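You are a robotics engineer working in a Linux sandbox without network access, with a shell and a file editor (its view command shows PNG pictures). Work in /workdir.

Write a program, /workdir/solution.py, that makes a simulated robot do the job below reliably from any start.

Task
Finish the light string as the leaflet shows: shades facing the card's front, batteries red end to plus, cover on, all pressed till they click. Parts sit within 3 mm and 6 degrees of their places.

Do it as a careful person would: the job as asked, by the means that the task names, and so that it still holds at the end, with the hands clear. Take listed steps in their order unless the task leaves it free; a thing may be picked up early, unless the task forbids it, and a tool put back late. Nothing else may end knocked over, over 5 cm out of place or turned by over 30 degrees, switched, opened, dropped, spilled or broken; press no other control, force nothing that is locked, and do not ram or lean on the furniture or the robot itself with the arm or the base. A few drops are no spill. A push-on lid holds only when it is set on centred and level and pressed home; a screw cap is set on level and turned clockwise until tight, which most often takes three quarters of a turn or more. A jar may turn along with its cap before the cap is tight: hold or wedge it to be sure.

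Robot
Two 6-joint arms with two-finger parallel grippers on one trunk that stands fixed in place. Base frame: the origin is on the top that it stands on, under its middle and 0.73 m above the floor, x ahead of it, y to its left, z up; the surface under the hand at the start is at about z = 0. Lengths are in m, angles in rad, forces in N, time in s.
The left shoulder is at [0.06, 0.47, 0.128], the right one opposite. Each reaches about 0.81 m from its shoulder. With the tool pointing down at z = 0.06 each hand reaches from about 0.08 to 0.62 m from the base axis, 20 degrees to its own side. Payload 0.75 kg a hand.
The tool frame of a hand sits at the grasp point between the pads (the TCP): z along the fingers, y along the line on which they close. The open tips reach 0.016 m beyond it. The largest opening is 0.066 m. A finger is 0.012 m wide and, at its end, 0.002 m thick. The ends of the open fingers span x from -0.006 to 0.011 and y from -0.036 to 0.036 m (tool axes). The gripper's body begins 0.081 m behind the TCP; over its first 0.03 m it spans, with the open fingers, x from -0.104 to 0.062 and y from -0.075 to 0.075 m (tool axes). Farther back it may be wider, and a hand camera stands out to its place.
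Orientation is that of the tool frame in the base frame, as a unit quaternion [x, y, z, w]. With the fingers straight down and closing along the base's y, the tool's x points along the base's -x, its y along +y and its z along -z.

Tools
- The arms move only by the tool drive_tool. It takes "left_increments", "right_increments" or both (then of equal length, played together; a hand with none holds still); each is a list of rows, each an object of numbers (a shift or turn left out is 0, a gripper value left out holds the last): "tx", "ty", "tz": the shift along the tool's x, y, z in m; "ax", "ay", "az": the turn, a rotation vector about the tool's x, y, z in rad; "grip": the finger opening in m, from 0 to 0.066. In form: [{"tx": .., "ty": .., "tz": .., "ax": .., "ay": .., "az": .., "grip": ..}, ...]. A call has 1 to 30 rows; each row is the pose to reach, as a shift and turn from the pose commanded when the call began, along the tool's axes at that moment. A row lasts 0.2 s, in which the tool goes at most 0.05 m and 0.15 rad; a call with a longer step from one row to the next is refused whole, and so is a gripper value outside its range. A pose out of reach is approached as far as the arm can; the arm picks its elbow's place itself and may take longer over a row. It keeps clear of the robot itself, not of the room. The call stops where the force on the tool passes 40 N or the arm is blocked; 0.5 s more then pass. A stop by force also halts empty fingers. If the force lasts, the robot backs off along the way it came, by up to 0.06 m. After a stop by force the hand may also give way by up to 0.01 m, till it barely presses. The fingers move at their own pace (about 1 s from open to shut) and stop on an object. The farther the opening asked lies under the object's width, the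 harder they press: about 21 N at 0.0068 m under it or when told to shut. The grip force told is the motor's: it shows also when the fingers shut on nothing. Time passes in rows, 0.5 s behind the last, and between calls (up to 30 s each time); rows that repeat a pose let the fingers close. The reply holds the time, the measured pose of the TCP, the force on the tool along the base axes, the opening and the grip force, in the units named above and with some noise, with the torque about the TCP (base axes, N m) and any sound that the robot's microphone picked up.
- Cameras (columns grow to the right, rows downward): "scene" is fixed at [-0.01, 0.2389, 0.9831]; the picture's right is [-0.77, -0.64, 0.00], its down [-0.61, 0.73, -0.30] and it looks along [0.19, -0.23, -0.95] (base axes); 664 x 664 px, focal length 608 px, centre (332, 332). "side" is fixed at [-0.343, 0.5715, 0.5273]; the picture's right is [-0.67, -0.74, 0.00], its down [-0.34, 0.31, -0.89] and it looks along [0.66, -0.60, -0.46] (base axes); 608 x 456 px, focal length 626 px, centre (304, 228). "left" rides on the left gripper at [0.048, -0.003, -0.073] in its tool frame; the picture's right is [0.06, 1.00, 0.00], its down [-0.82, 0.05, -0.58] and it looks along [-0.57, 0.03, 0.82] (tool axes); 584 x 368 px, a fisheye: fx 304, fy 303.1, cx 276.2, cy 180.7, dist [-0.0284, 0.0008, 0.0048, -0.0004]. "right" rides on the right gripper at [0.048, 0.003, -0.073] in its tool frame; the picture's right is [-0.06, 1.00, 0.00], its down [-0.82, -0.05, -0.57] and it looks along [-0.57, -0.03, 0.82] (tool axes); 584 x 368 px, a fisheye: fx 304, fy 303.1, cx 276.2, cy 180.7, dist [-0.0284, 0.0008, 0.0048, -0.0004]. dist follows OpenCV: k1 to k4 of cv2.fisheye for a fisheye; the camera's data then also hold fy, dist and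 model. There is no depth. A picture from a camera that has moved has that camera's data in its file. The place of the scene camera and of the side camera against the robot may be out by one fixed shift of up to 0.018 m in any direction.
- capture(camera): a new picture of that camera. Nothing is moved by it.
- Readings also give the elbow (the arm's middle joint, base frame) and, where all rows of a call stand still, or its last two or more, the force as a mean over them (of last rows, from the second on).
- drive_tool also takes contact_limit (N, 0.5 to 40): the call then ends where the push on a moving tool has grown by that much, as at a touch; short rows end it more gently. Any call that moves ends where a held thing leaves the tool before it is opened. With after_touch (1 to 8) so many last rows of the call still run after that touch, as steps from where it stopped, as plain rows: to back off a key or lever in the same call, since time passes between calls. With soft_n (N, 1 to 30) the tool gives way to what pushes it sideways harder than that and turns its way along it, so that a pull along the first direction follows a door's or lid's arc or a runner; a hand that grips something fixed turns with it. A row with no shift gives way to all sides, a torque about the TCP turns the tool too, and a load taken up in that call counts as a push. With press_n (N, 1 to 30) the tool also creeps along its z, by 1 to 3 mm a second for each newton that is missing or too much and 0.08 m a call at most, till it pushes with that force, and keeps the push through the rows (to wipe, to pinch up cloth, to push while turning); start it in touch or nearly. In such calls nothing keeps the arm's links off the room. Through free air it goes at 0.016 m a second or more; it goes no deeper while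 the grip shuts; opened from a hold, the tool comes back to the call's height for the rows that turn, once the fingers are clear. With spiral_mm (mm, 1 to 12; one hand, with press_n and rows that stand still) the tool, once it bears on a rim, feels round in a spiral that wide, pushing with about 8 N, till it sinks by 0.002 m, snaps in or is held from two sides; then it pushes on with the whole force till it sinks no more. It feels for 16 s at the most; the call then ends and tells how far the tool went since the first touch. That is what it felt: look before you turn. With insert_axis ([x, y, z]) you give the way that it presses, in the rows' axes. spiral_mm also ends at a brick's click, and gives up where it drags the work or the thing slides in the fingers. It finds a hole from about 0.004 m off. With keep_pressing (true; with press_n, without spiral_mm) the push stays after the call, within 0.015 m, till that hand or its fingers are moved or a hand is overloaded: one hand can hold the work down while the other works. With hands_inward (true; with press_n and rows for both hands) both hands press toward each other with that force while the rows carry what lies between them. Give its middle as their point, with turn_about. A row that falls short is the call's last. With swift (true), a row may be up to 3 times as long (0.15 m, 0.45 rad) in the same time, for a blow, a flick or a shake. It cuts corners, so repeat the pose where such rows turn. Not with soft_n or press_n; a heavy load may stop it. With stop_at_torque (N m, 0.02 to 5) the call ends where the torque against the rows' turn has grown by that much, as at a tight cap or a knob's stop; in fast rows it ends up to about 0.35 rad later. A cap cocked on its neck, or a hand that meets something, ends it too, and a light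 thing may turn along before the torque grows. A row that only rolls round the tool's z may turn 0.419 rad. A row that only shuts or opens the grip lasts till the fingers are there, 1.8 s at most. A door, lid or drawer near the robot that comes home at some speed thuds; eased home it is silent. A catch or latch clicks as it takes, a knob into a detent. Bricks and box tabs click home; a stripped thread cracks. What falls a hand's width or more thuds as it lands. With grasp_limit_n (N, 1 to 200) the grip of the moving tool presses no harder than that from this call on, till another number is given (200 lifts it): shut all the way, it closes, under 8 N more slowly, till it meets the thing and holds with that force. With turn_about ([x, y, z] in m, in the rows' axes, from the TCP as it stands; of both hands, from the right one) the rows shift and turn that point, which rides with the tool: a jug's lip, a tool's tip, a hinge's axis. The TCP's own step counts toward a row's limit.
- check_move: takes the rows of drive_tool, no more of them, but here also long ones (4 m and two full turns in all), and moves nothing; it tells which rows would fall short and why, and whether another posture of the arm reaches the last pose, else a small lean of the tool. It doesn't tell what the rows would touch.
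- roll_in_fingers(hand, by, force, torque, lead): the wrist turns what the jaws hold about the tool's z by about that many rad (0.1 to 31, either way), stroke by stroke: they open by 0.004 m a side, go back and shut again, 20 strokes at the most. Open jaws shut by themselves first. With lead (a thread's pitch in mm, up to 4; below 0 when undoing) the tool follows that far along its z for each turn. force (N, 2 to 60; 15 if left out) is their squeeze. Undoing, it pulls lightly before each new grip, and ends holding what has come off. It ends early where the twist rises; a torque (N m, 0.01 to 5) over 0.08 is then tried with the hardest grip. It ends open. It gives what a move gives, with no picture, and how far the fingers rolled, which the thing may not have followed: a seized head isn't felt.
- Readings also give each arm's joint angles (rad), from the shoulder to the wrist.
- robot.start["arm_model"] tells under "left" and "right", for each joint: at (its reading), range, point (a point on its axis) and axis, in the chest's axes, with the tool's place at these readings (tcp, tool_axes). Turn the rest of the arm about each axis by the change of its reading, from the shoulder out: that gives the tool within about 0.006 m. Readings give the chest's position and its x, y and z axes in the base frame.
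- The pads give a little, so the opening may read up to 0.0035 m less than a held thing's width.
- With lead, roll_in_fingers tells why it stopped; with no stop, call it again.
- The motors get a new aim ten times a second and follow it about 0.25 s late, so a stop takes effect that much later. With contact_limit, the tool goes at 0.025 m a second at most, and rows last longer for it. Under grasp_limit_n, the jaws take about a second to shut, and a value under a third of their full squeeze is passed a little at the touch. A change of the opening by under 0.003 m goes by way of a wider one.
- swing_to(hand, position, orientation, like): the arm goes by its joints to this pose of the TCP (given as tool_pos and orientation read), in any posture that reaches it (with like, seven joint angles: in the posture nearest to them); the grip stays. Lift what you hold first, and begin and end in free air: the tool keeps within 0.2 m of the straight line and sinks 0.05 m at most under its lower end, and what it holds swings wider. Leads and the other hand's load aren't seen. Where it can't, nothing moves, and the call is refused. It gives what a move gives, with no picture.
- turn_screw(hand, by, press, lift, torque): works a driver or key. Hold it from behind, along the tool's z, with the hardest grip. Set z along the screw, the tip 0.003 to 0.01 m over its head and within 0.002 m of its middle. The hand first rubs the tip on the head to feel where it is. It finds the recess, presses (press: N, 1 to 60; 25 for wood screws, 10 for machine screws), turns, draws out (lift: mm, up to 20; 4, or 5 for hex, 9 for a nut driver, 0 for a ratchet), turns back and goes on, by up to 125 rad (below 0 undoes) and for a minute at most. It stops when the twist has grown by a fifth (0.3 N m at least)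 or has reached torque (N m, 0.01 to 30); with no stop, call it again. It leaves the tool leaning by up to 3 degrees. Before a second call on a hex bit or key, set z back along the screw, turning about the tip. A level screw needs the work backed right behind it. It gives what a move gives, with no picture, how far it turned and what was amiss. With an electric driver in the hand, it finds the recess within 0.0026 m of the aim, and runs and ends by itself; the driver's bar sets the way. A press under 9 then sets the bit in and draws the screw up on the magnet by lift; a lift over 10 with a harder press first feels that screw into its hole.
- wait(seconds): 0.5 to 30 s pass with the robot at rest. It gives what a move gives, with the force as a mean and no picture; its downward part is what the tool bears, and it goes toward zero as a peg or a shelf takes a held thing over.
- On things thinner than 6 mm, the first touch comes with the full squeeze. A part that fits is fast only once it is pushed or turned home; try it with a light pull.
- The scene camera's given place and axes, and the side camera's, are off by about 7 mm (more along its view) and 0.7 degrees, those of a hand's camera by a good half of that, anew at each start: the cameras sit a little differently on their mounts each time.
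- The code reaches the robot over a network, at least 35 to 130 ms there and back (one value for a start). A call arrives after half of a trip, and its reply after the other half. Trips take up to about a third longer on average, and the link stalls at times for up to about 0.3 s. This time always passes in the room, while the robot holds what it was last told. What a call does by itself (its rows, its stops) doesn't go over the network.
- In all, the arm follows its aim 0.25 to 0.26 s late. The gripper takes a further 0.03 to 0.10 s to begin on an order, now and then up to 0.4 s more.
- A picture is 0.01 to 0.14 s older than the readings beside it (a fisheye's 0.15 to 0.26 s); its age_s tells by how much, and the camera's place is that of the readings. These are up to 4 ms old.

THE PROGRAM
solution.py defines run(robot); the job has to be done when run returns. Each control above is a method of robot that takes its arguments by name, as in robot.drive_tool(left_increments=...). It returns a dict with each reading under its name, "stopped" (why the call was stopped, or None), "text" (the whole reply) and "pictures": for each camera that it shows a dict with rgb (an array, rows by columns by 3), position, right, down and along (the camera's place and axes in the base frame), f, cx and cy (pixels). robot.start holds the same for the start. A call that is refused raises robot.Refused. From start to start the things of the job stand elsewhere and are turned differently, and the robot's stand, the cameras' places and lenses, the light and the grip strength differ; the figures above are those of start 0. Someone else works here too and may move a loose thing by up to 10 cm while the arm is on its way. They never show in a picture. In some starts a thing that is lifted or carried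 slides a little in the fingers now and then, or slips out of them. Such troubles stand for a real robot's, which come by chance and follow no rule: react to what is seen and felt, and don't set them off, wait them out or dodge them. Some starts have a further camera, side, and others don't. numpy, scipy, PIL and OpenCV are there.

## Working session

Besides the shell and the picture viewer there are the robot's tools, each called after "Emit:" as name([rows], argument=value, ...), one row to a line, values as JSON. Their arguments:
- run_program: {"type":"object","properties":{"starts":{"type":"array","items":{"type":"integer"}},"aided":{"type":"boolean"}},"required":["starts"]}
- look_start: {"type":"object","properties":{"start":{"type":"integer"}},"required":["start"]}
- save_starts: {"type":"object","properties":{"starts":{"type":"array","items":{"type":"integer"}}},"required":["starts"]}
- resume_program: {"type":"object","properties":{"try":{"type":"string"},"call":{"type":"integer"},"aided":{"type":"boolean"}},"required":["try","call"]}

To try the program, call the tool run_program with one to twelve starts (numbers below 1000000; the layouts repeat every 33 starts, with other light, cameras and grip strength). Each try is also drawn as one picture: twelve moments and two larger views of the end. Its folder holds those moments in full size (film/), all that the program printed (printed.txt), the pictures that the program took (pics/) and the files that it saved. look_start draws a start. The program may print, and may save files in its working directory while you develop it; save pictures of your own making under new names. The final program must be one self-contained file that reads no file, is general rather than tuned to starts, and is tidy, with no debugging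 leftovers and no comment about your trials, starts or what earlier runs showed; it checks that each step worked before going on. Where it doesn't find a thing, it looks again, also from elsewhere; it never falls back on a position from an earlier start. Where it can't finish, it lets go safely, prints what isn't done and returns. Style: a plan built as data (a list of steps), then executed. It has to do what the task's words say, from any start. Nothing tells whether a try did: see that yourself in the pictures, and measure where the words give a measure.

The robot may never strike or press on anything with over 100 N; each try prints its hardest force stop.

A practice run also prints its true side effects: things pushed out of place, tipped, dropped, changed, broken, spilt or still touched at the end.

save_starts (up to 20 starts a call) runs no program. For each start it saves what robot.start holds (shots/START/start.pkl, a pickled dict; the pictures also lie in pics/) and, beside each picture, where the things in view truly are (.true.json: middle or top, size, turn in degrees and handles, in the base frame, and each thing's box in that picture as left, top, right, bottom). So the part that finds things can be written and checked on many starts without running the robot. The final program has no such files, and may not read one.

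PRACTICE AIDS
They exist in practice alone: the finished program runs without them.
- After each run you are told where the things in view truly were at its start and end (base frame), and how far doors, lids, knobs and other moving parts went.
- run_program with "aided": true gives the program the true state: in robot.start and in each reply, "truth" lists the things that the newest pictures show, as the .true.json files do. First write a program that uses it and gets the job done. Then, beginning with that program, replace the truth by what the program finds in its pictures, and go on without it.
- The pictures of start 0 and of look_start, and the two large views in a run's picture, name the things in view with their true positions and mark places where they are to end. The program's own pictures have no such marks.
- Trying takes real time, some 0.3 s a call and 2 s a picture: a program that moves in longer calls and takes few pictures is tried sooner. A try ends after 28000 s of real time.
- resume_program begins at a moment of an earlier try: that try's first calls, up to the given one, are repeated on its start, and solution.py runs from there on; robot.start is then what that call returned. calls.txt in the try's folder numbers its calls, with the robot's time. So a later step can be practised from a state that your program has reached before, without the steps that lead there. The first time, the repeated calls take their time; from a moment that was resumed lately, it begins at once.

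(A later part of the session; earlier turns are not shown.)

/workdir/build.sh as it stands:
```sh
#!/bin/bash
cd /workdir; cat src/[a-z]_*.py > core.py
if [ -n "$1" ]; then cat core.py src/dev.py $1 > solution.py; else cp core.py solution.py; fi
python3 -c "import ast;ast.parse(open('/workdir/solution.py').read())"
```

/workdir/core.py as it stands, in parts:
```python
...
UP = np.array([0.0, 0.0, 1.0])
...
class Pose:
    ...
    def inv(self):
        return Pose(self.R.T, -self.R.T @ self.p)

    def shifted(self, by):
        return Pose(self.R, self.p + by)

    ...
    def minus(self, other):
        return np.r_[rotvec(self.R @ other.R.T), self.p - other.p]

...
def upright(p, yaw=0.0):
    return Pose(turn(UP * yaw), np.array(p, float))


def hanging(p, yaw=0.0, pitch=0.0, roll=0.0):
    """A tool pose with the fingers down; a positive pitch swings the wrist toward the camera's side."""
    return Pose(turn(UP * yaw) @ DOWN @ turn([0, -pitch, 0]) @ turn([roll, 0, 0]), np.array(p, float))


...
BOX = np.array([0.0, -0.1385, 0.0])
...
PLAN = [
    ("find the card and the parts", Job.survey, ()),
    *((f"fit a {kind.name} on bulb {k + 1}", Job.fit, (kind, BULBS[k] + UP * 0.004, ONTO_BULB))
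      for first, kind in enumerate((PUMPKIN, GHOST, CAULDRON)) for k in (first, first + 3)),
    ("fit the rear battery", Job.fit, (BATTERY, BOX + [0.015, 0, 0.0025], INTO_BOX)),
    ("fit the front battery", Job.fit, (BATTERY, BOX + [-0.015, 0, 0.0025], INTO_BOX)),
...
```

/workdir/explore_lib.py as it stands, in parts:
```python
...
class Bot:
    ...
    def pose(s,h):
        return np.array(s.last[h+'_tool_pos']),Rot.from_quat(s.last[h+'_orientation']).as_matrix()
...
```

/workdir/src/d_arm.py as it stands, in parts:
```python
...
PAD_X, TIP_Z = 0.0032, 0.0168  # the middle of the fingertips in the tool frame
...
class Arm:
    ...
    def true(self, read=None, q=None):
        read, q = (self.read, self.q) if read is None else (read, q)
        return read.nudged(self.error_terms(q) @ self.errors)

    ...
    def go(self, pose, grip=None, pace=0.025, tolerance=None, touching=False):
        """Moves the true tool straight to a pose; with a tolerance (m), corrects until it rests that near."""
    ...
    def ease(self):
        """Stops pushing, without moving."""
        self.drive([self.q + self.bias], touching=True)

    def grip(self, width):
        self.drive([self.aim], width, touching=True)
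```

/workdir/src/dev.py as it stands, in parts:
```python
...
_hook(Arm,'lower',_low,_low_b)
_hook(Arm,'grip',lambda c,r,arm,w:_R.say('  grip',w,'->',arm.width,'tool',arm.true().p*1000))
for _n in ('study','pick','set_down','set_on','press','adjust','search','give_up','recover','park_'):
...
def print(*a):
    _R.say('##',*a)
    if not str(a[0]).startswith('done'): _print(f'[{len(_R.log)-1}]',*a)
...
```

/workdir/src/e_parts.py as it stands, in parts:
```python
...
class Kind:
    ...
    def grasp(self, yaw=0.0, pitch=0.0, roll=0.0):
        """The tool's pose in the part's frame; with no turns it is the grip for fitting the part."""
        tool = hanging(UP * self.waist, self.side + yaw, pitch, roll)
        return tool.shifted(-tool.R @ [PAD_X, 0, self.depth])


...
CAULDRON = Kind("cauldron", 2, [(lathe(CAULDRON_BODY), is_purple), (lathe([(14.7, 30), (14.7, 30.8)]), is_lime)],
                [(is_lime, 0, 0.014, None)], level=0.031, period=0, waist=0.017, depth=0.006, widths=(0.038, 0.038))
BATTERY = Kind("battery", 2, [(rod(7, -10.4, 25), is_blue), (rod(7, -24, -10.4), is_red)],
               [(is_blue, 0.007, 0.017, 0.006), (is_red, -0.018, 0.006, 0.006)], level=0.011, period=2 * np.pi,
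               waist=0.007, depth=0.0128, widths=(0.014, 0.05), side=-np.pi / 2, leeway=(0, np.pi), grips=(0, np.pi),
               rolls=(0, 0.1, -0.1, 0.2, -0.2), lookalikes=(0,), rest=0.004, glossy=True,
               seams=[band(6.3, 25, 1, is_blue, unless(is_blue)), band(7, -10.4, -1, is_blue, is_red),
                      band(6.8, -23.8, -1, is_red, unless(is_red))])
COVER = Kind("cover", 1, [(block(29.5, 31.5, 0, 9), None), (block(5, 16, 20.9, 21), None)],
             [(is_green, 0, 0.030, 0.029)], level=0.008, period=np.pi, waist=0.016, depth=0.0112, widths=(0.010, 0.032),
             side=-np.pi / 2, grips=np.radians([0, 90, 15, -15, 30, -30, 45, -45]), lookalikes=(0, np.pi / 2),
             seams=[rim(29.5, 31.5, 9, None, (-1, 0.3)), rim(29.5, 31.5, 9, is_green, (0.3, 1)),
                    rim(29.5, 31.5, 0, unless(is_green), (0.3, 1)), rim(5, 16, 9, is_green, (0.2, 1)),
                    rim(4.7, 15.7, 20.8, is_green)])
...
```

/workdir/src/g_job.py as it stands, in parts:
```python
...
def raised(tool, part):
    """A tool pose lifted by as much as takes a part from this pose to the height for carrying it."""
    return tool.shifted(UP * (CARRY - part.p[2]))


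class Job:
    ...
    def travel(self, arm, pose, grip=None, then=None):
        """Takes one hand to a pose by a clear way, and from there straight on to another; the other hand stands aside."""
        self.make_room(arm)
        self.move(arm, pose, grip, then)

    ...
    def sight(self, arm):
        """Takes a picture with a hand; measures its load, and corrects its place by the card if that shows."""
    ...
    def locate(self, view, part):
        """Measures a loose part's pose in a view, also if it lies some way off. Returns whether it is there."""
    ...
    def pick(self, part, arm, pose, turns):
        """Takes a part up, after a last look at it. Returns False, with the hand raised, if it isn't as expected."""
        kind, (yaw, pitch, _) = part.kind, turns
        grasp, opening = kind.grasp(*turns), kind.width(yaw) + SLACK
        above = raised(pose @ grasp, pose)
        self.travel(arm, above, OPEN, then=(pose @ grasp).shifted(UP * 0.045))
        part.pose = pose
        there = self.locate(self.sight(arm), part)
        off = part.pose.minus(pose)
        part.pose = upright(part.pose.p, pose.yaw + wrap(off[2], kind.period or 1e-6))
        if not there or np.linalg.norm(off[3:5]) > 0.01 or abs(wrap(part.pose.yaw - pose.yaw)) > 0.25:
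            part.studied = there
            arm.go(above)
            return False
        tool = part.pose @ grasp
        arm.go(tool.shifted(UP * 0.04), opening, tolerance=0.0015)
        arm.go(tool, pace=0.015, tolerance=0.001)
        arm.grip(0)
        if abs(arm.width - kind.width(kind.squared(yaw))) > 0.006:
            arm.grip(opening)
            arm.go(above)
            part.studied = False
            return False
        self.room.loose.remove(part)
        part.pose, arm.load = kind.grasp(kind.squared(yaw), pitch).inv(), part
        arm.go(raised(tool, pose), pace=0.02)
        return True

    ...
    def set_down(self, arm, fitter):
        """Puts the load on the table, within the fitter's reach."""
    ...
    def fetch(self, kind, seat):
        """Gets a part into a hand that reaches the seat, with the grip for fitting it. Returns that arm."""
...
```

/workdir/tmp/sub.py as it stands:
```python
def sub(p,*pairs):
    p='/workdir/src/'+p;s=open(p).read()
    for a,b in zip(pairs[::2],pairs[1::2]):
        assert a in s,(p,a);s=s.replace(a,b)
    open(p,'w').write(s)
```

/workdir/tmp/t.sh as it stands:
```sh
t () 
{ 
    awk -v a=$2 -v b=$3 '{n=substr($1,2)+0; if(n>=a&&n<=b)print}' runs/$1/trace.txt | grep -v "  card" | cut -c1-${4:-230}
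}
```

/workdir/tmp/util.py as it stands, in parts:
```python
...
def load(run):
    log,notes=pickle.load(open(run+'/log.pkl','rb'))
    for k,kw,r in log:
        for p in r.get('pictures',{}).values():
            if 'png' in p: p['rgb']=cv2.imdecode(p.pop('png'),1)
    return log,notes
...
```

```bash
cd /workdir && . tmp/t.sh; t 014_start9 512 590 200 | grep -v "stops so far: ., the hardest at 47 N'\]" | grep -v "fit measure_load"; python3 - <<'E'
exec(open('/workdir/tmp/util.py').read())
log,notes=load('/workdir/runs/014_start9')
for i in range(519,531):
    k,kw,r=log[i]
    if k=='drive_tool':
        rows=kw['right_increments']
        print(i,len(rows),np.array([rows[-1][x] for x in('tx','ty','tz','ax','ay','az')])*1000,rows[-1].get('grip'),np.array(r['right_tool_pos'])*1000,r['right_force'],r['right_gripper_width'])
    else: print(i,k)
E
```

```text
[514]    fit locate cover share 0.78 moved [-0.6  4.5 34.9  2.5  2.   2.2] at [ 135.  -339.5    2.2]
[514]    fit locate cover share 0.39 moved [-0.7 -0.4 38.8  6.6 -1.7 -1.8] at [ 139.  -343.2   -1.8]
[515] PICK cover [ 135.  -339.5    2.2] yaw 122.0 right [ 135.  -339.5    2.2] yaw 122.0 
[519]    fit locate cover share 0.97 moved [-0.2 -0.9  4.4 -2.3 -2.  -3.2] at [ 132.7 -341.6   -1. ]
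[519]    fit locate cover share 0.53 moved [ 0.1  0.1  3.4 -4.8  1.3  6.7] at [ 130.2 -338.3    8.9]
[529]     ['stops so far: 1, the hardest at 47 N', 'stopped in row 1 (right hand): the force on the tool passed its limit at 47 N (the readings are from after the stop); the commanded pose is now the 
[529] ## fit the cover: the right hand was stopped: stopped in row 1 (right hand): the force on the tool passed its limit at 47 N (the readings are from after the stop); the commanded pose is now the 
[529] RECOVER
[532]   grip 0.0285 -> 0.0288 tool [ 138.6 -337.5   26.2]
[534] PICK cover [ 132.7 -341.6   -1. ] yaw 122.2 right [ 132.7 -341.6   -1. ] yaw 122.2 
[537]    fit locate cover share 0.97 moved [-1.  -0.2  0.5  1.3 -2.5 -0.3] at [ 134.  -344.    -1.3]
[537]    fit locate cover share 0.53 moved [-0.1  0.2  0.2 -0.2  1.4  9.1] at [ 132.5 -340.1    8.2]
[545]     ['stops so far: 2, the hardest at 47 N', 'stopped in row 3 (right hand): the force on the tool passed its limit at 41 N (the readings are from after the stop); the commanded pose is now the 
[545] ## fit the cover: the right hand was stopped: stopped in row 3 (right hand): the force on the tool passed its limit at 41 N (the readings are from after the stop); the commanded pose is now the 
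[545] RECOVER
[548]   grip 0.0318 -> 0.0317 tool [ 141.1 -338.2   25.1]
[550] PICK cover [ 134.  -344.    -1.3] yaw 122.3 right [ 134.  -344.    -1.3] yaw 122.3 
[553]    fit locate cover share 0.97 moved [-1.9 -0.5  1.8  0.2 -1.7  0. ] at [ 134.2 -345.8   -1.3]
[553]    fit locate cover share 0.36 moved [-0.   0.   0.5  0.9  1.   0. ] at [ 134.8 -343.    -1.3]
[562]     ['stops so far: 3, the hardest at 47 N', 'stopped in row 1 (right hand): the force on the tool passed its limit at 47 N (the readings are from after the stop); the commanded pose is now the 
[562] ## fit the cover: the right hand was stopped: stopped in row 1 (right hand): the force on the tool passed its limit at 47 N (the readings are from after the stop); the commanded pose is now the 
[562] RECOVER
[565]   grip 0.0298 -> 0.0295 tool [ 140.8 -342.    25.3]
[567] PICK cover [ 134.2 -345.8   -1.3] yaw 122.4 right [ 134.2 -345.8   -1.3] yaw 122.4 
[570]    fit locate cover share 0.92 moved [-1.8 -0.4 -1.3  2.9 -6.3  0.2] at [ 137.1 -352.    -1.1]
[570]    fit locate cover share 0.53 moved [-0.1  0.  -1.7  1.2 -2.2  9.7] at [ 135.4 -347.9    8.4]
[575]   grip 0 -> 0.009 tool [ 144.5 -347.3   24.7]
[576] SET_DOWN right right
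[585]   lower False left -1.0 miss [2.7 1.9 1. ] z [24.7 20.  17.1 15.6] Fz [2.1 1.6 2.  6.6]
[587]   grip 0.023 -> 0.0229 tool [  86.  -220.2   25.3]
[589] PICK cover [  77.3 -221.9    0. ] yaw 89.4 right [  77.3 -221.9    0. ] yaw 89.4 
519 capture
520 3 [-3.04 -3.68 12.82 14.3  20.88 19.71] 0.024 [ 144.6 -325.7   54.5] [0.5, 0.5, 2.4] 0.0233
521 3 [  2.43   3.21  -6.13  -5.92 -29.96  -1.24] None [ 144.1 -324.7   57.8] [3.1, 2.8, -0.5] 0.0233
522 5 [-14.86   1.61  40.93   0.64  22.74 -14.27] None [ 142.6 -325.5   19.6] [2.5, 0.1, 17.1] 0.0233
523 3 [-1.56  0.42 -0.01 -2.1  -7.81  0.  ] None [ 142.6 -325.5   19.4] [0.5, -2.8, 20.4] 0.0233
524 3 [-1.39  0.37 -0.01 -1.87 -6.95  0.  ] None [ 142.6 -325.5   19.4] [1.9, -1.3, 22.5] 0.0233
525 3 [-1.37  0.37 -0.   -1.83 -6.84  0.  ] None [ 142.6 -325.4   19.4] [-0.3, -4.8, 25.9] 0.0233
526 3 [-1.3   0.35 -0.   -1.74 -6.49  0.  ] None [ 142.7 -325.3   19.3] [-0.8, -5.6, 29.8] 0.0233
527 3 [-1.16  0.31 -0.   -1.56 -5.82  0.  ] None [ 142.7 -325.2   19.3] [-0.6, -5.8, 31.5] 0.0233
528 3 [-1.06  0.28 -0.   -1.42 -5.29  0.  ] None [ 142.8 -325.1   19.3] [-2.4, -6.8, 33.2] 0.0233
529 3 [0. 0. 0. 0. 0. 0.] 0.0 [ 143.  -324.1   20.1] [0.1, 1.5, 2.2] 0.0205Traceback (most recent call last):
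  File "<stdin>", line 6, in <module>
KeyError: 'right_increments'
```

```bash
cd /workdir && cat > tmp/slides.py <<'E'
# big in-hand changes per run
import sys,pickle,glob
exec(open('/workdir/tmp/util.py').read())
np.set_printoptions(precision=1)
for run in sorted(g for a in sys.argv[1:] for g in glob.glob(f'/workdir/runs/{a}*')):
    log,notes=pickle.load(open(run+'/log.pkl','rb'))
    by={}
    for n in notes:
        if n['t']=='fit' and n['by']=='measure_load': by.setdefault(n['call'],[]).append(n)
    out=[]
    for c,ns in by.items():
        best=0;p=None
        for n in ns:
            if n['share']>best+.1: best=n['share'];p=Pose(*n['pose'])
        g=Pose(*ns[0]['guess'])
        if p is None: out.append(f"{c} {ns[0]['kind'][:3]} LOST");continue
        d=p.minus(g)*1000
        if np.linalg.norm(d[3:])>3 or abs(d[1])>100 or best<.55: out.append(f"{c} {ns[0]['kind'][:3]} s{best:.2f} p{d[1]:.0f} x{d[3]:.1f} z{d[5]:.1f}")
    print(run[-11:],len(by),'|',' | '.join(out))
E
python3 tmp/slides.py 014
```

```text
014_start10 19 | 147 gho s0.97 p-16 x0.3 z-3.7 | 257 cau s0.84 p-4 x-0.1 z-3.0
014_start11 20 | 
014_start12 23 | 
014_start13 22 | 86 pum s0.75 p11 x0.2 z-3.3 | 145 gho s0.97 p4 x1.8 z-3.4 | 243 gho s0.95 p-12 x1.0 z-3.2
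014_start19 21 | 533 cov s0.85 p-19 x-4.9 z6.6
/014_start2 22 | 568 cov s0.64 p-708 x-15.6 z-0.9
/014_start3 23 | 133 pum s0.66 p15 x1.6 z-2.6 | 236 gho s1.00 p-14 x1.2 z-2.8 | 617 cov s0.93 p-12 x-0.2 z5.4
/014_start5 39 | 543 bat s0.94 p211 x1.9 z-1.4
/014_start6 20 | 139 gho s0.91 p23 x0.8 z-3.6 | 202 gho s0.97 p-9 x1.9 z-3.8 | 548 cov s0.86 p6 x-1.2 z4.4
/014_start7 19 | 88 pum s0.75 p30 x0.0 z3.0 | 269 cau s0.79 p2 x-0.4 z-3.5
/014_start8 30 | 160 gho s0.65 p-5 x2.5 z-2.9 | 183 gho s0.59 p25 x0.2 z3.4
/014_start9 20 | 603 cov s0.92 p9 x-1.0 z5.0
```

```bash
cd /workdir && for r in 014_start7 014_start19 013_start0; do echo == $r; grep -n "##" runs/$r/trace.txt | grep -v "done:" | cut -c1-260; done; . tmp/t.sh; echo; t 014_start7 520 560 220 | grep -v "fit measure_load" | head -30
```

```text
== 014_start7
270:[572] ## fit the cover: the right hand was stopped: stopped in row 23 (right hand): the held thing left the tool; the commanded pose is now the measured one
304:[635] ## fit the cover: no loose cover is to be seen
338:[698] ## fit the cover: no loose cover is to be seen
372:[761] ## fit the cover: no loose cover is to be seen
374:[765] ## NOT DONE: fit the cover
== 014_start19
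270:[511] ## fit the cover: the right hand was stopped: stopped in row 1 (right hand): the held thing left the tool; the commanded pose is now the measured one
== 013_start0
82:[207] ## fit a ghost on bulb 2: the left hand does not reach [0.4 0.3 0.1]
181:[450] ## fit the rear battery: the right hand was stopped: stopped in row 6 (right hand): the held thing left the tool; the commanded pose is now the measured one
240:[610] ## fit the cover: the cover is not in the fingers as it should be
244:[617] ## make the hands free: the cover is not in the fingers as it should be
247:[619] ## fit the cover: the right hand was stopped: stopped in row 1 (right hand): the held thing left the tool; the commanded pose is now the measured one
265:[644] ## fit the cover: the right hand was stopped: stopped in row 4 (right hand): the held thing left the tool; the commanded pose is now the measured one
299:[705] ## fit the cover: no loose cover is to be seen
301:[709] ## NOT DONE: fit the cover

[521]    fit locate cover share 0.96 moved [-0.8 -0.7 64.3  1.3 -2.6 -1.7] at [ 182.6 -386.7   -1.7]
[521]    fit locate cover share 0.61 moved [ -0.7  -0.8  64.2   0.4  -5.9 -12.2] at [ 181.8 -390.1  -12.2]
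[534] PICK cover [ 182.6 -386.7   -1.7] yaw 11.2 right [ 182.6 -386.7   -1.7] yaw 11.2 
[537]    fit locate cover share 0.93 moved [-0.8 -0.3 -4.   0.7  2.   0.3] at [ 183.3 -384.7   -1.4]
[537]    fit locate cover share 0.53 moved [ 0.   0.6  0.8  3.6 -1.3 -7.3] at [ 186.2 -388.    -9. ]
[546]   grip 0 -> 0.031 tool [ 186.5 -383.9   25.1]
[547] SET_DOWN right right
[556]   lower False left -1.5 miss [0.1 0.9 1.5] z [34.1 31.4 29.1 26.6] Fz [1.5 0.9 2.9 6.7]
[558]   grip 0.045 -> 0.0448 tool [  83.3 -160.9   25.1]
[560] PICK cover [  79.8 -161.     0. ] yaw 0.3 right [  79.8 -161.     0. ] yaw -179.7 
```

```bash
cd /workdir && cat runs/014_start7/printed.txt | head -20; ls runs/014_start7/film | head -20
```

```text
[572] fit the cover: the right hand was stopped: stopped in row 23 (right hand): the held thing left the tool; the commanded pose is now the measured one
[635] fit the cover: no loose cover is to be seen
[698] fit the cover: no loose cover is to be seen
[761] fit the cover: no loose cover is to be seen
[765] NOT DONE: fit the cover
calls 766 pics 105 cpu 31
00_0s.png
01_28s.png
02_63s.png
03_111s.png
04_158s.png
05_228s.png
06_315s.png
07_431s.png
08_561s.png
09_662s.png
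10_770s.png
11_865s.png
```

```bash
cd /workdir && . tmp/t.sh; t 014_start7 560 575 220 | grep -v "fit measure_load" | head; echo; t 014_start19 498 545 200 | grep -v "fit measure_load" | head -30; python3 - <<'E'
exec(open('/workdir/tmp/util.py').read())
for run,a,b in (('014_start7',564,573),('014_start19',503,512),('013_start0',444,451)):
  log,notes=pickle.load(open('/workdir/runs/'+run+'/log.pkl','rb'))
  print(run)
  for i in range(a,b):
    k,kw,r=log[i]
    if k=='drive_tool' and 'right_increments' in kw:
        rows=kw['right_increments']
        print(i,len(rows),np.array([rows[-1][x] for x in('tx','ty','tz','ax','ay','az')])*1000,rows[-1].get('grip'),np.array(r['right_tool_pos'])*1000,r['right_force'],r['right_gripper_width'],r['right_grasp_force'],r['clock'])
    else: print(i,k)
E
```

```text
[560] PICK cover [  79.8 -161.     0. ] yaw 0.3 right [  79.8 -161.     0. ] yaw -179.7 
[563]    fit locate cover share 0.77 moved [-1.9  3.1  0.6 -0.8 -1.3 -0.7] at [  79.  -162.2   -0.7]
[563]    fit locate cover share 0.44 moved [ 0.5  0.   1.8  2.8 -3.7  7.3] at [  82.7 -164.7    7.3]
[569]   grip 0 -> 0.0087 tool [  79.2 -159.7   25.9]
[570] SET_ON right [ 264.4 -184.6   22.5] yaw 0.4 
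[572]     ['stopped in row 23 (right hand): the held thing left the tool; the commanded pose is now the measured one']
[572] ## fit the cover: the right hand was stopped: stopped in row 23 (right hand): the held thing left the tool; the commanded pose is now the measured one
[572] RECOVER
[574] SEARCH cover

[501]    fit locate cover share 0.77 moved [-0.3  0.2 -1.4  0.6  0.8  0.3] at [ 103.9 -335.1   -0.6]
[501]    fit locate cover share 0.51 moved [ 0.3 -0.1 -1.1 -1.1 -2.1  9. ] at [ 102.2 -337.9    8. ]
[507]   grip 0 -> 0.0307 tool [ 108.  -327.8   23.9]
[508] SET_DOWN right right
[511]     ['stopped in row 1 (right hand): the held thing left the tool; the commanded pose is now the measured one']
[511] ## fit the cover: the right hand was stopped: stopped in row 1 (right hand): the held thing left the tool; the commanded pose is now the measured one
[511] RECOVER
[513] SEARCH cover
[516] stock [('cov', 1.0, [123.0, -300.0])]
[516] STUDY right cover [ 122.7 -299.9    0. ] yaw 60.0
[520]    fit locate cover share 0.88 moved [-2.  -0.2  5.2  4.9 -1.9 -1.5] at [ 123.6 -301.9   -1.5]
[520]    fit locate cover share 0.58 moved [-0.5 -0.2  6.4  9.7 -5.  -9.1] at [ 128.4 -305.    -9.1]
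[521] PICK cover [ 123.6 -301.9   -1.5] yaw 60.3 right [ 123.6 -301.9   -1.5] yaw 60.3 
[525]    fit locate cover share 0.92 moved [ 0.4 -0.1 -0.3  0.1  0.5  0.7] at [ 123.7 -301.3   -0.7]
[525]    fit locate cover share 0.56 moved [-0.1  0.2 -1.1  3.9 -1.1 -8.8] at [ 127.5 -303.   -10.3]
[528]   grip 0 -> 0.0313 tool [ 126.9 -295.3   25.5]
[529] SET_DOWN right right
[539]   lower False left -1.5 miss [1.1 1.6 1.5] z [38.3 34.9 32.2 30.1 29.1] Fz [2.1 2.5 1.8 2.2 8.4]
[541]   grip 0.0453 -> 0.0446 tool [  85.8 -161.5   31.2]
[543] PICK cover [  78.8 -161.5    0. ] yaw -1.0 right [  78.8 -161.5    0. ] yaw 179.0 
014_start7
564 3 [ 1.07  0.86  6.67  1.78 -6.41  2.52] 0.024 [  98.7 -179.8   67.3] [0.5, 0.8, 2.1] 0.0237 0.1 642.7
565 5 [-1.5  -2.15 40.09  1.94 -1.07 -6.06] None [  98.1 -179.    26.3] [-0.1, -0.3, 2.0] 0.0237 0.0 644.2
566 3 [ 1.36 -1.55 -0.01  7.74  6.83 -6.83] None [  99.8 -180.    26.3] [-1.5, 0.0, 4.1] 0.0237 0.4 645.4
567 3 [-0.74  1.92 -0.01 -9.63 -3.68  8.07] None [  99.8 -180.1   26.3] [1.1, 1.2, 7.2] 0.0237 0.3 646.6
568 3 [-0.31  0.81 -0.   -4.05 -1.55  3.41] None [  99.3 -180.3   26.4] [0.1, -1.6, 3.8] 0.0241 1.1 647.8
569 3 [0. 0. 0. 0. 0. 0.] 0.0 [  99.  -180.3   26.5] [0.1, -0.2, 4.1] 0.0087 28.0 649.2
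570 6 [ -1.61   5.37 -84.2    9.58 -27.6   -4.63] None [  94.9 -180.8  100.5] [1.2, 0.2, -3.1] 0.0087 28.2 651.0
571 check_move
572 26 [  40.96 -175.09    0.92    0.06   14.74 2912.85] None [ 239.1 -221.2  101.9] [2.9, 1.3, -0.2] 0.0 21.6 656.1
014_start19
503 5 [-18.77   1.03  37.81 -12.01  11.89  -1.29] None [  98.5 -330.    22. ] [0.5, 1.8, 9.0] 0.046 0.0 564.9
504 3 [ 0.87 -1.71  1.8  11.65 13.89  1.78] None [  98.5 -330.3   21.8] [-0.1, 4.6, 14.3] 0.046 0.0 566.1
505 3 [-0.11 -0.58  0.63  0.53  3.2  -4.51] None [  98.4 -330.6   21.7] [0.2, 4.5, 21.1] 0.046 0.0 567.2
506 3 [ 0.59 -0.43 -0.    2.15  2.98 -0.65] None [  98.4 -330.9   21.8] [-1.8, 4.4, 15.7] 0.046 0.1 568.4
507 3 [0. 0. 0. 0. 0. 0.] 0.0 [  98.6 -332.4   21.8] [-0.2, 2.4, 20.1] 0.0307 32.8 570.0
508 6 [ 40.18   2.   -67.27  -1.89 -41.71   8.31] None [  99.6 -332.2   93.5] [-1.0, -0.5, -3.1] 0.0 25.7 571.7
509 check_move
510 check_move
511 13 [-120.03   84.08  -33.22 -618.     13.53  890.08] None [ 100.4 -329.5   93.7] [1.8, 3.6, -1.7] 0.0 25.9 572.6
013_start0
444 17 [ -71.06    5.48   40.67   43.88  -21.97 1561.4 ] 0.066 [ 286.7 -289.2   65.3] [0.4, 1.9, 1.4] 0.0659 0.0 466.8
445 capture
446 3 [-4.29 -2.37  6.48 -5.81 -0.53 12.87] 0.028 [ 284.2 -293.2   58.4] [1.2, 1.9, 1.7] 0.028 0.2 468.2
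447 3 [  4.6    3.25  -7.12 -28.58  34.65  -8.15] None [ 287.6 -290.2   61.8] [2.9, 2.3, -1.1] 0.028 0.1 469.4
448 5 [ -2.04  -2.89  46.16  29.15 -29.1   -6.9 ] None [ 287.8 -289.9   20.1] [-0.2, -0.1, 8.6] 0.0282 0.0 471.1
449 3 [0. 0. 0. 0. 0. 0.] 0.0 [ 287.2 -290.    20.2] [-0.5, -1.2, 8.6] 0.0132 20.9 472.7
450 6 [  2.5    4.   -82.81 -27.29  22.79   7.78] None [ 286.2 -290.4   92.8] [1.0, 0.0, 0.0] 0.0 16.3 474.9
```

```bash
cd /workdir && for r in runs/014_*; do echo "== $r"; awk '/PICK cover/{f=1} f' $r/trace.txt | grep -E "PICK|grip 0 |fit measure_load|SET_|##" | awk '/measure_load/{ if ($1!=last) print; last=$1; next} {print}' | sed -e 's/fit measure_load cover//; s/right//g; s/  */ /g' | grep -v "^\[[0-9]*\] ## fit the cover: the hand was stopped: stopped in row . ( hand): the force" | cut -c1-110 | awk '/PICK/{printf "\n%s PICK %s %s | ", $1,$4,$5; next} /grip/{printf "w %s z %s | ", $5, $NF; next} /share/{printf "s%s z %s | ", $3,$NF; next} /SET_/{printf "%s | ", $2; next} /##/{printf "## "}'; echo; done 2>&1 | grep -v "^$" | cut -c1-200
```

```text
== runs/014_start10
[501] PICK [ 145.1 | w 0.0089 z 26.9] | SET_ON | s0.80 z 26.5] | s0.72 z 26.5] | ## 
== runs/014_start11
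[527] PICK [ 110.4 | w 0.0088 z 26.9] | SET_ON | s0.83 z 26.9] | s0.94 z 27.2] | ## 
== runs/014_start12
[593] PICK [ 121.7 | w 0.0092 z 23.9] | SET_DOWN | s0.93 z 26.6] | 
[615] PICK [ 77. | w 0.0091 z 25.6] | SET_ON | s0.74 z 25.5] | s0.95 z 26.3] | ## 
== runs/014_start13
[547] PICK [ 127.4 | 
[568] PICK [ 182.8 | w 0.009 z ] | SET_DOWN | s0.62 z 27.8] | 
[594] PICK [ 119.7 | w 0.0089 z ] | SET_ON | s0.80 z 26.6] | s0.88 z 26.9] | ## 
== runs/014_start19
[497] PICK [ 103.3 | w 0.0307 z 23.9] | SET_DOWN | ## 
[521] PICK [ 123.6 | w 0.0313 z 25.5] | SET_DOWN | s0.85 z 32.3] | 
[543] PICK [ 78.8 | w 0.0091 z 25.7] | SET_ON | s0.82 z 26.5] | s0.90 z 26.8] | s0.86 z 26.3] | s0.92 z 26.8] | ## 
== runs/014_start2
[550] PICK [ 162.2 | w 0.0091 z 25.8] | SET_DOWN | s0.14 z 33.1] | 
[577] PICK [ 81.1 | w 0.0087 z ] | SET_ON | s0.83 z 26.5] | s0.78 z 26.1] | s0.78 z 26.1] | s0.76 z ] | ## 
== runs/014_start3
[605] PICK [ 186.6 | w 0.0088 z 26.2] | SET_ON | s0.93 z 32.6] | s0.93 z ] | ## 
== runs/014_start5
[737] PICK [ 88.5 | w 0.0309 z 24.8] | SET_DOWN | s0.88 z 27.8] | 
[760] PICK [ 99. | w 0.0091 z 25.4] | SET_ON | s0.86 z 26.6] | s0.90 z 26.5] | s0.92 z 26.3] | s0.94 z 26.4] | s0.94 z 26.7] | s0.87 z 26.7] | ## 
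== runs/014_start6
[509] PICK [ 56.1 | w 0.0311 z 25.7] | SET_DOWN | s0.86 z 27.9] | 
[537] PICK [ 356.1 | w 0.0089 z 26.8] | SET_ON | s0.86 z 31.6] | s0.93 z 32.3] | ## 
== runs/014_start7
[534] PICK [ 182.6 | w 0.031 z 25.1] | SET_DOWN | s0.81 z 26.6] | 
[560] PICK [ 79.8 | w 0.0087 z 25.9] | SET_ON | ## ## ## ## ## 
== runs/014_start8
[712] PICK [ 129.4 | w 0.0088 z 26.5] | SET_DOWN | s0.82 z 27.4] | 
[733] PICK [ 80.1 | w 0.009 z 25.3] | SET_ON | s0.81 z 26.5] | s0.91 z 26.4] | ## 
== runs/014_start9
[515] PICK [ 135. | 
[534] PICK [ 132.7 | 
[550] PICK [ 134. | 
[567] PICK [ 134.2 | w 0.009 z 24.7] | SET_DOWN | s0.88 z 27.1] | 
[589] PICK [ 77.3 | w 0.0088 z 26.7] | SET_ON | s0.92 z 32.2] | s0.83 z 31.2] | ## 
```

```bash
cd /workdir && python3 - <<'E'
exec(open('/workdir/tmp/util.py').read())
for run,a,b in (('014_start3',605,622),('014_start6',537,554),('014_start9',589,607),('014_start10',501,520),('014_start11',527,545),('014_start19',521,538),('014_start2',550,570)):
  log,notes=pickle.load(open('/workdir/runs/'+run+'/log.pkl','rb'))
  s=[]
  for i in range(a,b):
    k,kw,r=log[i]
    if k=='drive_tool' and 'right_increments' in kw and r['right_grasp_force']>5:
        rows=kw['right_increments']
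        s.append(f"{i} n{len(rows)} w{r['right_gripper_width']*1000:.1f} g{r['right_grasp_force']:.0f} F{r['right_force'][2]:.0f}")
  print(run,' | '.join(s[:7]))
E
```

```text
014_start3 613 n3 w8.8 g33 F10 | 614 n6 w8.8 g33 F-3 | 616 n16 w8.8 g33 F-2 | 618 n4 w8.8 g34 F-1 | 619 n5 w8.8 g33 F2 | 620 n3 w8.8 g33 F0 | 621 n3 w8.8 g33 F2
014_start6 544 n3 w8.9 g30 F4 | 545 n6 w8.9 g30 F-3 | 547 n9 w8.9 g30 F-1 | 549 n4 w8.9 g30 F-1 | 550 n5 w8.9 g30 F1 | 552 n3 w8.9 g30 F0 | 553 n3 w8.9 g30 F-3
014_start9 599 n3 w8.8 g33 F11 | 600 n6 w8.8 g32 F-4 | 602 n16 w8.8 g33 F-1 | 604 n4 w8.8 g33 F-1 | 605 n5 w8.8 g33 F2 | 606 n3 w8.8 g33 F2
014_start10 507 n3 w8.9 g33 F3 | 508 n6 w8.9 g33 F-2 | 510 n7 w8.9 g33 F-1 | 512 n4 w8.9 g33 F-0 | 513 n5 w8.9 g33 F2 | 514 n3 w8.9 g34 F1 | 515 n3 w8.9 g33 F-0
014_start11 537 n3 w8.8 g33 F12 | 538 n6 w8.8 g33 F-3 | 540 n25 w8.8 g33 F-1 | 542 n4 w8.8 g33 F-1 | 543 n5 w8.8 g33 F1 | 544 n3 w8.8 g33 F1
014_start19 528 n3 w31.3 g32 F12 | 529 n6 w31.3 g33 F-3 | 532 n13 w31.3 g33 F2 | 534 n4 w31.3 g33 F2 | 535 n3 w31.3 g33 F2 | 536 n3 w31.3 g33 F2 | 537 n3 w31.3 g33 F2
014_start2 563 n3 w9.1 g25 F5 | 564 n6 w9.1 g25 F-2 | 567 n21 w9.1 g25 F2 | 569 n19 w9.1 g25 F1
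```

```bash
cd /workdir && python3 - <<'E'
exec(open('tmp/sub.py').read())
sub('e_parts.py',
"""        tool = hanging(UP * self.waist, self.side + yaw, pitch, roll)
""",
"""        dip = 0.005 * abs(np.sin(pitch)) - (TIP_Z - self.depth) * (1 - np.cos(pitch))  # of the fingertips' corners
        tool = hanging(UP * (self.waist + dip), self.side + yaw, pitch, roll)
""",
"waist=0.016, depth=0.0112","waist=0.016, depth=0.0122")
sub('g_job.py',
"""        arm.go(tool, pace=0.015, tolerance=0.001)
        arm.grip(0)
        if abs""",
"""        arm.go(tool.shifted(UP * 0.005), pace=0.015, tolerance=0.001)
        arm.go(tool, touching=True)
        arm.ease()
        arm.grip(0)
        if abs""")
sub('dev.py',"'tool',arm.true().p*1000))","'tool',arm.true().p*1000,'Fz',arm.force[2]))")
E
cat > exp/slip.py <<'E'
def _carry(job,kind):
    seat=job.room.card@upright(BOX+UP*.01)
    arm=job.fetch(kind,seat)
    over=raised(seat@arm.load.pose.inv(),seat)
    job.travel(arm,over); job.sight(arm)
    job.set_down(arm,arm)
PLAN[1:]=[(f'carry {k.name}',_carry,(k,)) for k in [CAULDRON,BATTERY,COVER]*5]
E
./build.sh exp/slip.py
```

```text
(no output)
```

Emit:
run_program(starts=[3,6,7,9,19])

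```text
start 3: the program ran to its end; ended at 653 s after 545 calls; force stops 0; side effects: none; picture: runs/015_start3/film.png
truly, at the start (base frame, m): pumpkin shade middle [0.112, 0.116, 0.02], turned -97.0 degrees; ghost shade middle [0.177, -0.238, 0.022], turned -6.0 degrees; cauldron shade middle [0.171, 0.228, 0.017], turned -170.0 degrees; pumpkin shade middle [0.209, -0.311, 0.02], turned 18.0 degrees; ghost shade middle [0.305, 0.278, 0.022], turned -62.0 degrees; cauldron shade middle [0.235, 0.251, 0.017], turned -60.0 degrees; battery middle [0.287, -0.287, 0.011], turned -90.0 degrees; battery middle [0.327, -0.287, 0.011], turned -90.0 degrees; battery cover middle [0.197, -0.444, 0.011], turned -177.0 degrees; leaflet middle [0.52, 0.019, 0.133], turned -94.0 degrees; light string card middle [0.275, -0.01, 0.024], turned -90.0 degrees; ball of twine middle [0.204, 0.41, 0.036], turned -80.0 degrees
truly, at the end (base frame, m): pumpkin shade middle [0.112, 0.116, 0.02], turned -97.0 degrees; ghost shade middle [0.177, -0.238, 0.022], turned -6.0 degrees; cauldron shade middle [0.09, -0.197, 0.017], turned -168.0 degrees; pumpkin shade middle [0.209, -0.311, 0.02], turned 18.0 degrees; ghost shade middle [0.305, 0.278, 0.022], turned -62.0 degrees; cauldron shade middle [0.235, 0.251, 0.017], turned -60.0 degrees; battery middle [0.391, -0.353, 0.007], turned -90.0 degrees; battery middle [0.268, -0.356, 0.007], turned -91.0 degrees; battery cover middle [0.109, -0.097, 0.011], turned -45.0 degrees; ball of twine middle [0.204, 0.41, 0.036], turned -80.0 degrees
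[111] carry battery: the right hand was stopped: stopped in row 1 (right hand): the held thing left the tool; the commanded pose is now the measured one
[326] carry cover: the right hand was stopped: stopped in row 8 (right hand): the held thing left the tool; the commanded pose is now the measured one
calls 546 pics 64 cpu 19

start 6: the program ran to its end; ended at 744 s after 609 calls; force stops 0; side effects: none; picture: runs/015_start6/film.png
truly, at the start (base frame, m): pumpkin shade middle [0.084, 0.264, 0.02], turned -118.0 degrees; ghost shade middle [0.144, -0.247, 0.022], turned -105.0 degrees; cauldron shade middle [0.15, 0.317, 0.017], turned -91.0 degrees; pumpkin shade middle [0.389, -0.387, 0.02], turned -117.0 degrees; ghost shade middle [0.229, 0.338, 0.022], turned -44.0 degrees; cauldron shade middle [0.285, 0.254, 0.017], turned -92.0 degrees; battery middle [0.237, -0.287, 0.011], turned -90.0 degrees; battery middle [0.276, -0.289, 0.011], turned -90.0 degrees; battery cover middle [0.045, -0.289, 0.011], turned -51.0 degrees; light string card middle [0.225, -0.01, 0.024], turned -90.0 degrees; leaflet middle [0.464, 0.069, 0.133], turned -87.0 degrees; ball of twine middle [0.225, 0.42, 0.036], turned -91.0 degrees
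truly, at the end (base frame, m): pumpkin shade middle [0.084, 0.264, 0.02], turned -118.0 degrees; ghost shade middle [0.144, -0.247, 0.022], turned -105.0 degrees; cauldron shade middle [0.15, 0.317, 0.017], turned -91.0 degrees; pumpkin shade middle [0.389, -0.387, 0.02], turned -117.0 degrees; ghost shade middle [0.229, 0.338, 0.022], turned -44.0 degrees; cauldron shade middle [0.327, -0.31, 0.017], turned -101.0 degrees; battery middle [0.546, -0.249, 0.007], turned -89.0 degrees; battery middle [0.526, -0.35, 0.007], turned -89.0 degrees; battery cover middle [0.426, -0.289, 0.011], turned 91.0 degrees; ball of twine middle [0.225, 0.42, 0.036], turned -91.0 degrees; leaflet middle [0.464, 0.069, 0.133], turned -87.0 degrees
[169] carry cover: the right hand was stopped: stopped in row 2 (right hand): the held thing left the tool; the commanded pose is now the measured one
[379] carry cover: the right hand was stopped: stopped in row 11 (right hand): the held thing left the tool; the commanded pose is now the measured one
calls 610 pics 72 cpu 23

start 7: the program ran to its end; ended at 623 s after 551 calls; force stops 0; side effects: none; picture: runs/015_start7/film.png
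truly, at the start (base frame, m): pumpkin shade middle [0.165, 0.131, 0.02], turned -65.0 degrees; ghost shade middle [0.142, -0.257, 0.022], turned -99.0 degrees; cauldron shade middle [0.166, 0.25, 0.017], turned -73.0 degrees; pumpkin shade middle [0.435, -0.432, 0.02], turned -94.0 degrees; ghost shade middle [0.385, 0.312, 0.022], turned 15.0 degrees; cauldron shade middle [0.325, 0.226, 0.017], turned -109.0 degrees; battery middle [0.287, -0.337, 0.011], turned -90.0 degrees; battery middle [0.327, -0.337, 0.011], turned -90.0 degrees; battery cover middle [0.192, -0.399, 0.011], turned -79.0 degrees; light string card middle [0.275, -0.06, 0.024], turned -90.0 degrees; leaflet middle [0.538, -0.161, 0.133], turned -104.0 degrees; ball of twine middle [0.283, 0.385, 0.036], turned -100.0 degrees
truly, at the end (base frame, m): pumpkin shade middle [0.165, 0.131, 0.02], turned -65.0 degrees; ghost shade middle [0.142, -0.257, 0.022], turned -99.0 degrees; cauldron shade middle [0.126, 0.293, 0.017], turned -65.0 degrees; pumpkin shade middle [0.435, -0.432, 0.02], turned -94.0 degrees; ghost shade middle [0.385, 0.312, 0.022], turned 15.0 degrees; cauldron shade middle [0.091, -0.173, 0.017], turned -105.0 degrees; battery middle [0.111, -0.095, 0.007], turned -45.0 degrees; battery middle [0.15, -0.192, 0.007], turned -89.0 degrees; battery cover middle [0.132, -0.013, 0.011], turned 134.0 degrees; ball of twine middle [0.283, 0.385, 0.036], turned -100.0 degrees; leaflet middle [0.538, -0.161, 0.133], turned -104.0 degrees
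calls 552 pics 60 cpu 17

start 9: the program ran to its end; ended at 688 s after 572 calls; force stops 0; side effects: none; picture: runs/015_start9/film.png
truly, at the start (base frame, m): pumpkin shade middle [0.035, 0.214, 0.02], turned -66.0 degrees; ghost shade middle [0.123, -0.214, 0.022], turned -166.0 degrees; cauldron shade middle [0.071, 0.297, 0.017], turned -58.0 degrees; pumpkin shade middle [0.311, -0.341, 0.02], turned -91.0 degrees; ghost shade middle [0.188, 0.366, 0.022], turned -71.0 degrees; cauldron shade middle [0.23, 0.307, 0.017], turned -85.0 degrees; battery middle [0.237, -0.237, 0.011], turned -90.0 degrees; battery middle [0.278, -0.233, 0.011], turned -89.0 degrees; battery cover middle [0.134, -0.328, 0.011], turned 32.0 degrees; light string card middle [0.225, 0.04, 0.024], turned -90.0 degrees; leaflet middle [0.549, 0.083, 0.133], turned -84.0 degrees; ball of twine middle [0.215, 0.473, 0.036], turned -80.0 degrees
truly, at the end (base frame, m): pumpkin shade middle [0.035, 0.214, 0.02], turned -66.0 degrees; ghost shade middle [0.123, -0.214, 0.022], turned -166.0 degrees; cauldron shade middle [0.08, -0.146, 0.017], turned -56.0 degrees; pumpkin shade middle [0.311, -0.341, 0.02], turned -91.0 degrees; ghost shade middle [0.188, 0.366, 0.022], turned -71.0 degrees; cauldron shade middle [0.23, 0.307, 0.017], turned -85.0 degrees; battery middle [0.268, -0.188, 0.016], turned -84.0 degrees; battery middle [0.334, -0.245, 0.007], turned -89.0 degrees; battery cover middle [0.437, -0.245, 0.011], turned 90.0 degrees; ball of twine middle [0.215, 0.473, 0.036], turned -80.0 degrees
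[300] carry battery: the right hand was stopped: stopped in row 1 (right hand): the held thing left the tool; the commanded pose is now the measured one
[497] carry battery: the right hand was stopped: stopped in row 8 (right hand): the held thing left the tool; the commanded pose is now the measured one
calls 573 pics 63 cpu 20

start 19: the program ran to its end; ended at 605 s after 520 calls; force stops 0; side effects: none; picture: runs/015_start19/film.png
truly, at the start (base frame, m): pumpkin shade middle [0.084, 0.206, 0.02], turned -105.0 degrees; ghost shade middle [0.102, -0.169, 0.022], turned -90.0 degrees; cauldron shade middle [0.144, 0.356, 0.017], turned -81.0 degrees; pumpkin shade middle [0.346, -0.357, 0.02], turned -127.0 degrees; ghost shade middle [0.224, 0.404, 0.022], turned -67.0 degrees; cauldron shade middle [0.339, 0.275, 0.017], turned -78.0 degrees; battery middle [0.237, -0.237, 0.011], turned -90.0 degrees; battery middle [0.277, -0.237, 0.011], turned -90.0 degrees; battery cover middle [0.094, -0.342, 0.011], turned -27.0 degrees; light string card middle [0.225, 0.04, 0.024], turned -90.0 degrees; leaflet middle [0.49, 0.036, 0.133], turned -86.0 degrees; ball of twine middle [0.232, 0.534, 0.036], turned -88.0 degrees
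truly, at the end (base frame, m): pumpkin shade middle [0.084, 0.206, 0.02], turned -105.0 degrees; ghost shade middle [0.102, -0.169, 0.022], turned -90.0 degrees; cauldron shade middle [0.144, 0.356, 0.017], turned -81.0 degrees; pumpkin shade middle [0.346, -0.357, 0.02], turned -127.0 degrees; ghost shade middle [0.224, 0.404, 0.022], turned -67.0 degrees; cauldron shade middle [0.188, -0.227, 0.017], turned -102.0 degrees; battery middle [0.331, -0.264, 0.007], turned -89.0 degrees; battery middle [0.069, -0.106, 0.007], turned -45.0 degrees; battery cover middle [0.272, -0.323, 0.011], turned 90.0 degrees; ball of twine middle [0.232, 0.534, 0.036], turned -88.0 degrees
[119] carry cover: the right hand was stopped: out of reach
calls 521 pics 59 cpu 23
```

```bash
cd /workdir && cat > tmp/carry.py <<'E'
import sys,re,glob
for run in sorted(g for a in sys.argv[1:] for g in glob.glob(f'/workdir/runs/{a}*')):
    out=[];cur=None
    for l in open(run+'/trace.txt'):
        if 'PICK' in l: cur=[l.split()[0],l.split()[2][:3]];out.append(cur)
        elif cur is None: continue
        elif 'grip 0 ->' in l: cur+=['w%.1f'%(1000*float(l.split()[4])),'F'+l.split()[-1]]
        elif '   load' in l:
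            a=[float(x) for x in re.findall(r'-?\d+\.?\d*',l.split('moved')[1])]
            if abs(a[5])>2.5 or abs(a[3])>3 or abs(a[1])>100: cur.append(f'<p{a[1]:.0f} x{a[3]} z{a[5]}>')
        elif '##' in l and 'done' not in l: cur.append('DROP' if 'left the tool' in l else 'TROUBLE')
    print(run[-11:],' | '.join(' '.join(c) for c in out))
E
python3 tmp/carry.py 015
```

```text
015_start19 [22] cau w36.9 F0.0 | [48] cau w36.8 F-0.2 | [87] bat w12.9 F0.6 | [116] cov TROUBLE | [125] cov w8.8 F0.2 <p597 x-1.8 z20.9> | [153] cov | [158] cov w8.7 F0.1 <p-8 x-0.5 z5.3> | [183] cau w36.3 F-0.6 | [211] bat w13.0 F-0.7 | [237] cov w8.7 F0.8 | [267] cau w36.8 F-0.4 | [293] bat w12.8 F-0.6 | [320] cov w8.6 F-0.1 <p37 x-1.2 z6.4> | [351] cau w36.6 F0.4 | [376] bat w12.7 F0.6 | [406] cov w8.7 F1.0 <p-27 x-5.5 z0.4> | [435] cau w36.2 F-0.7 | [463] bat w12.9 F1.3 | [493] cov w8.8 F-0.8
/015_start3 [21] cau w36.1 F-0.5 | [52] cau w36.0 F0.2 <p-16 x1.6 z4.7> | [86] bat w12.8 F0.0 DROP | [119] bat w12.8 F-0.1 | [152] cov w8.7 F3.8 <p11 x-1.2 z3.8> <p-1 x0.2 z3.8> | [180] cau w36.1 F-0.6 | [211] bat w12.9 F1.2 | [235] cov w8.8 F0.1 | [261] cau w36.3 F-0.2 | [288] bat w12.6 F0.7 | [314] cov w8.8 F2.8 DROP | [335] cov w9.5 F1.6 <p-145 x0.1 z3.2> | [368] cau w36.4 F0.9 <p-17 x-0.7 z5.2> | [403] bat w12.9 F0.1 | [431] cov w8.8 F-0.3 | [463] cau w36.1 F0.2 | [489] bat w12.5 F-0.2 | [514] cov w8.9 F0.2
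/015_start6 [21] cau w37.0 F-0.2 | [53] cau w36.8 F0.7 <p-18 x-0.5 z5.3> | [86] bat w12.9 F0.6 | [118] cov w30.8 F4.2 | [145] cov w8.9 F0.5 DROP | [180] cov w9.1 F0.8 | [215] cau w37.1 F-0.1 | [244] bat w12.6 F-0.1 | [277] cov w9.1 F1.4 <p-10 x0.6 z-2.8> | [307] cau w37.0 F-0.5 <p-7 x3.4 z0.9> | [335] bat w12.9 F0.4 | [363] cov w8.9 F-0.1 DROP | [394] cov w10.0 F5.2 | [428] cau w36.3 F-0.5 | [457] bat w12.7 F0.1 <p-16 x-3.2 z0.8> | [486] cov w8.8 F-0.2 <p-5 x-2.5 z2.8> <p29 x0.7 z6.5> | [515] cau w36.3 F0.0 <p-13 x-0.3 z2.9> | [549] bat w12.6 F-0.2 | [578] cov w9.2 F0.6
/015_start7 [21] cau | [29] cau w36.3 F0.2 <p-45 x-3.6 z-0.6> | [60] cau w36.3 F-0.1 | [96] bat w12.8 F0.6 <p-20 x-4.1 z-0.6> | [140] cov w31.1 F0.6 | [164] cov w8.9 F0.7 | [191] cau w36.1 F-0.9 | [221] bat w12.9 F0.4 | [254] cov w8.9 F-0.8 | [287] cau w36.0 F0.2 | [313] bat w12.8 F-0.5 | [339] cov w9.1 F-0.5 <p32 x-0.1 z5.6> | [370] cau w36.1 F2.3 | [402] bat w12.6 F-1.5 | [432] cov w8.8 F0.5 | [460] cau w36.4 F1.4 | [492] bat w12.9 F-0.1 <p34 x1.1 z-5.9> <p-18 x-3.7 z4.6> | [520] cov w8.9 F-0.3
/015_start9 [22] cau w36.4 F0.4 | [47] cau w36.3 F-0.6 <p-10 x1.6 z11.7> | [82] bat w12.7 F-0.5 | [114] cov w8.8 F0.7 | [138] cov w9.0 F-0.1 | [166] cau w36.1 F-0.5 | [196] bat w12.8 F-0.5 | [223] cov w9.1 F-0.2 | [251] cau w36.2 F0.3 <p-9 x1.7 z2.6> | [284] bat w12.7 F-0.2 DROP | [303] bat w12.7 F1.2 | [332] cov w8.7 F0.0 <p1 x-4.2 z3.5> <p-2 x2.1 z4.3> | [361] cau w36.1 F0.2 | [394] bat w12.8 F0.2 <p-9 x-4.4 z5.5> | [421] cov w8.8 F-0.7 <p-54 x2.5 z4.3> | [449] cau w36.1 F0.1 | [481] bat w12.9 F-0.5 DROP | [507] bat w13.1 F-0.3 | [541] cov w8.8 F-0.2
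```

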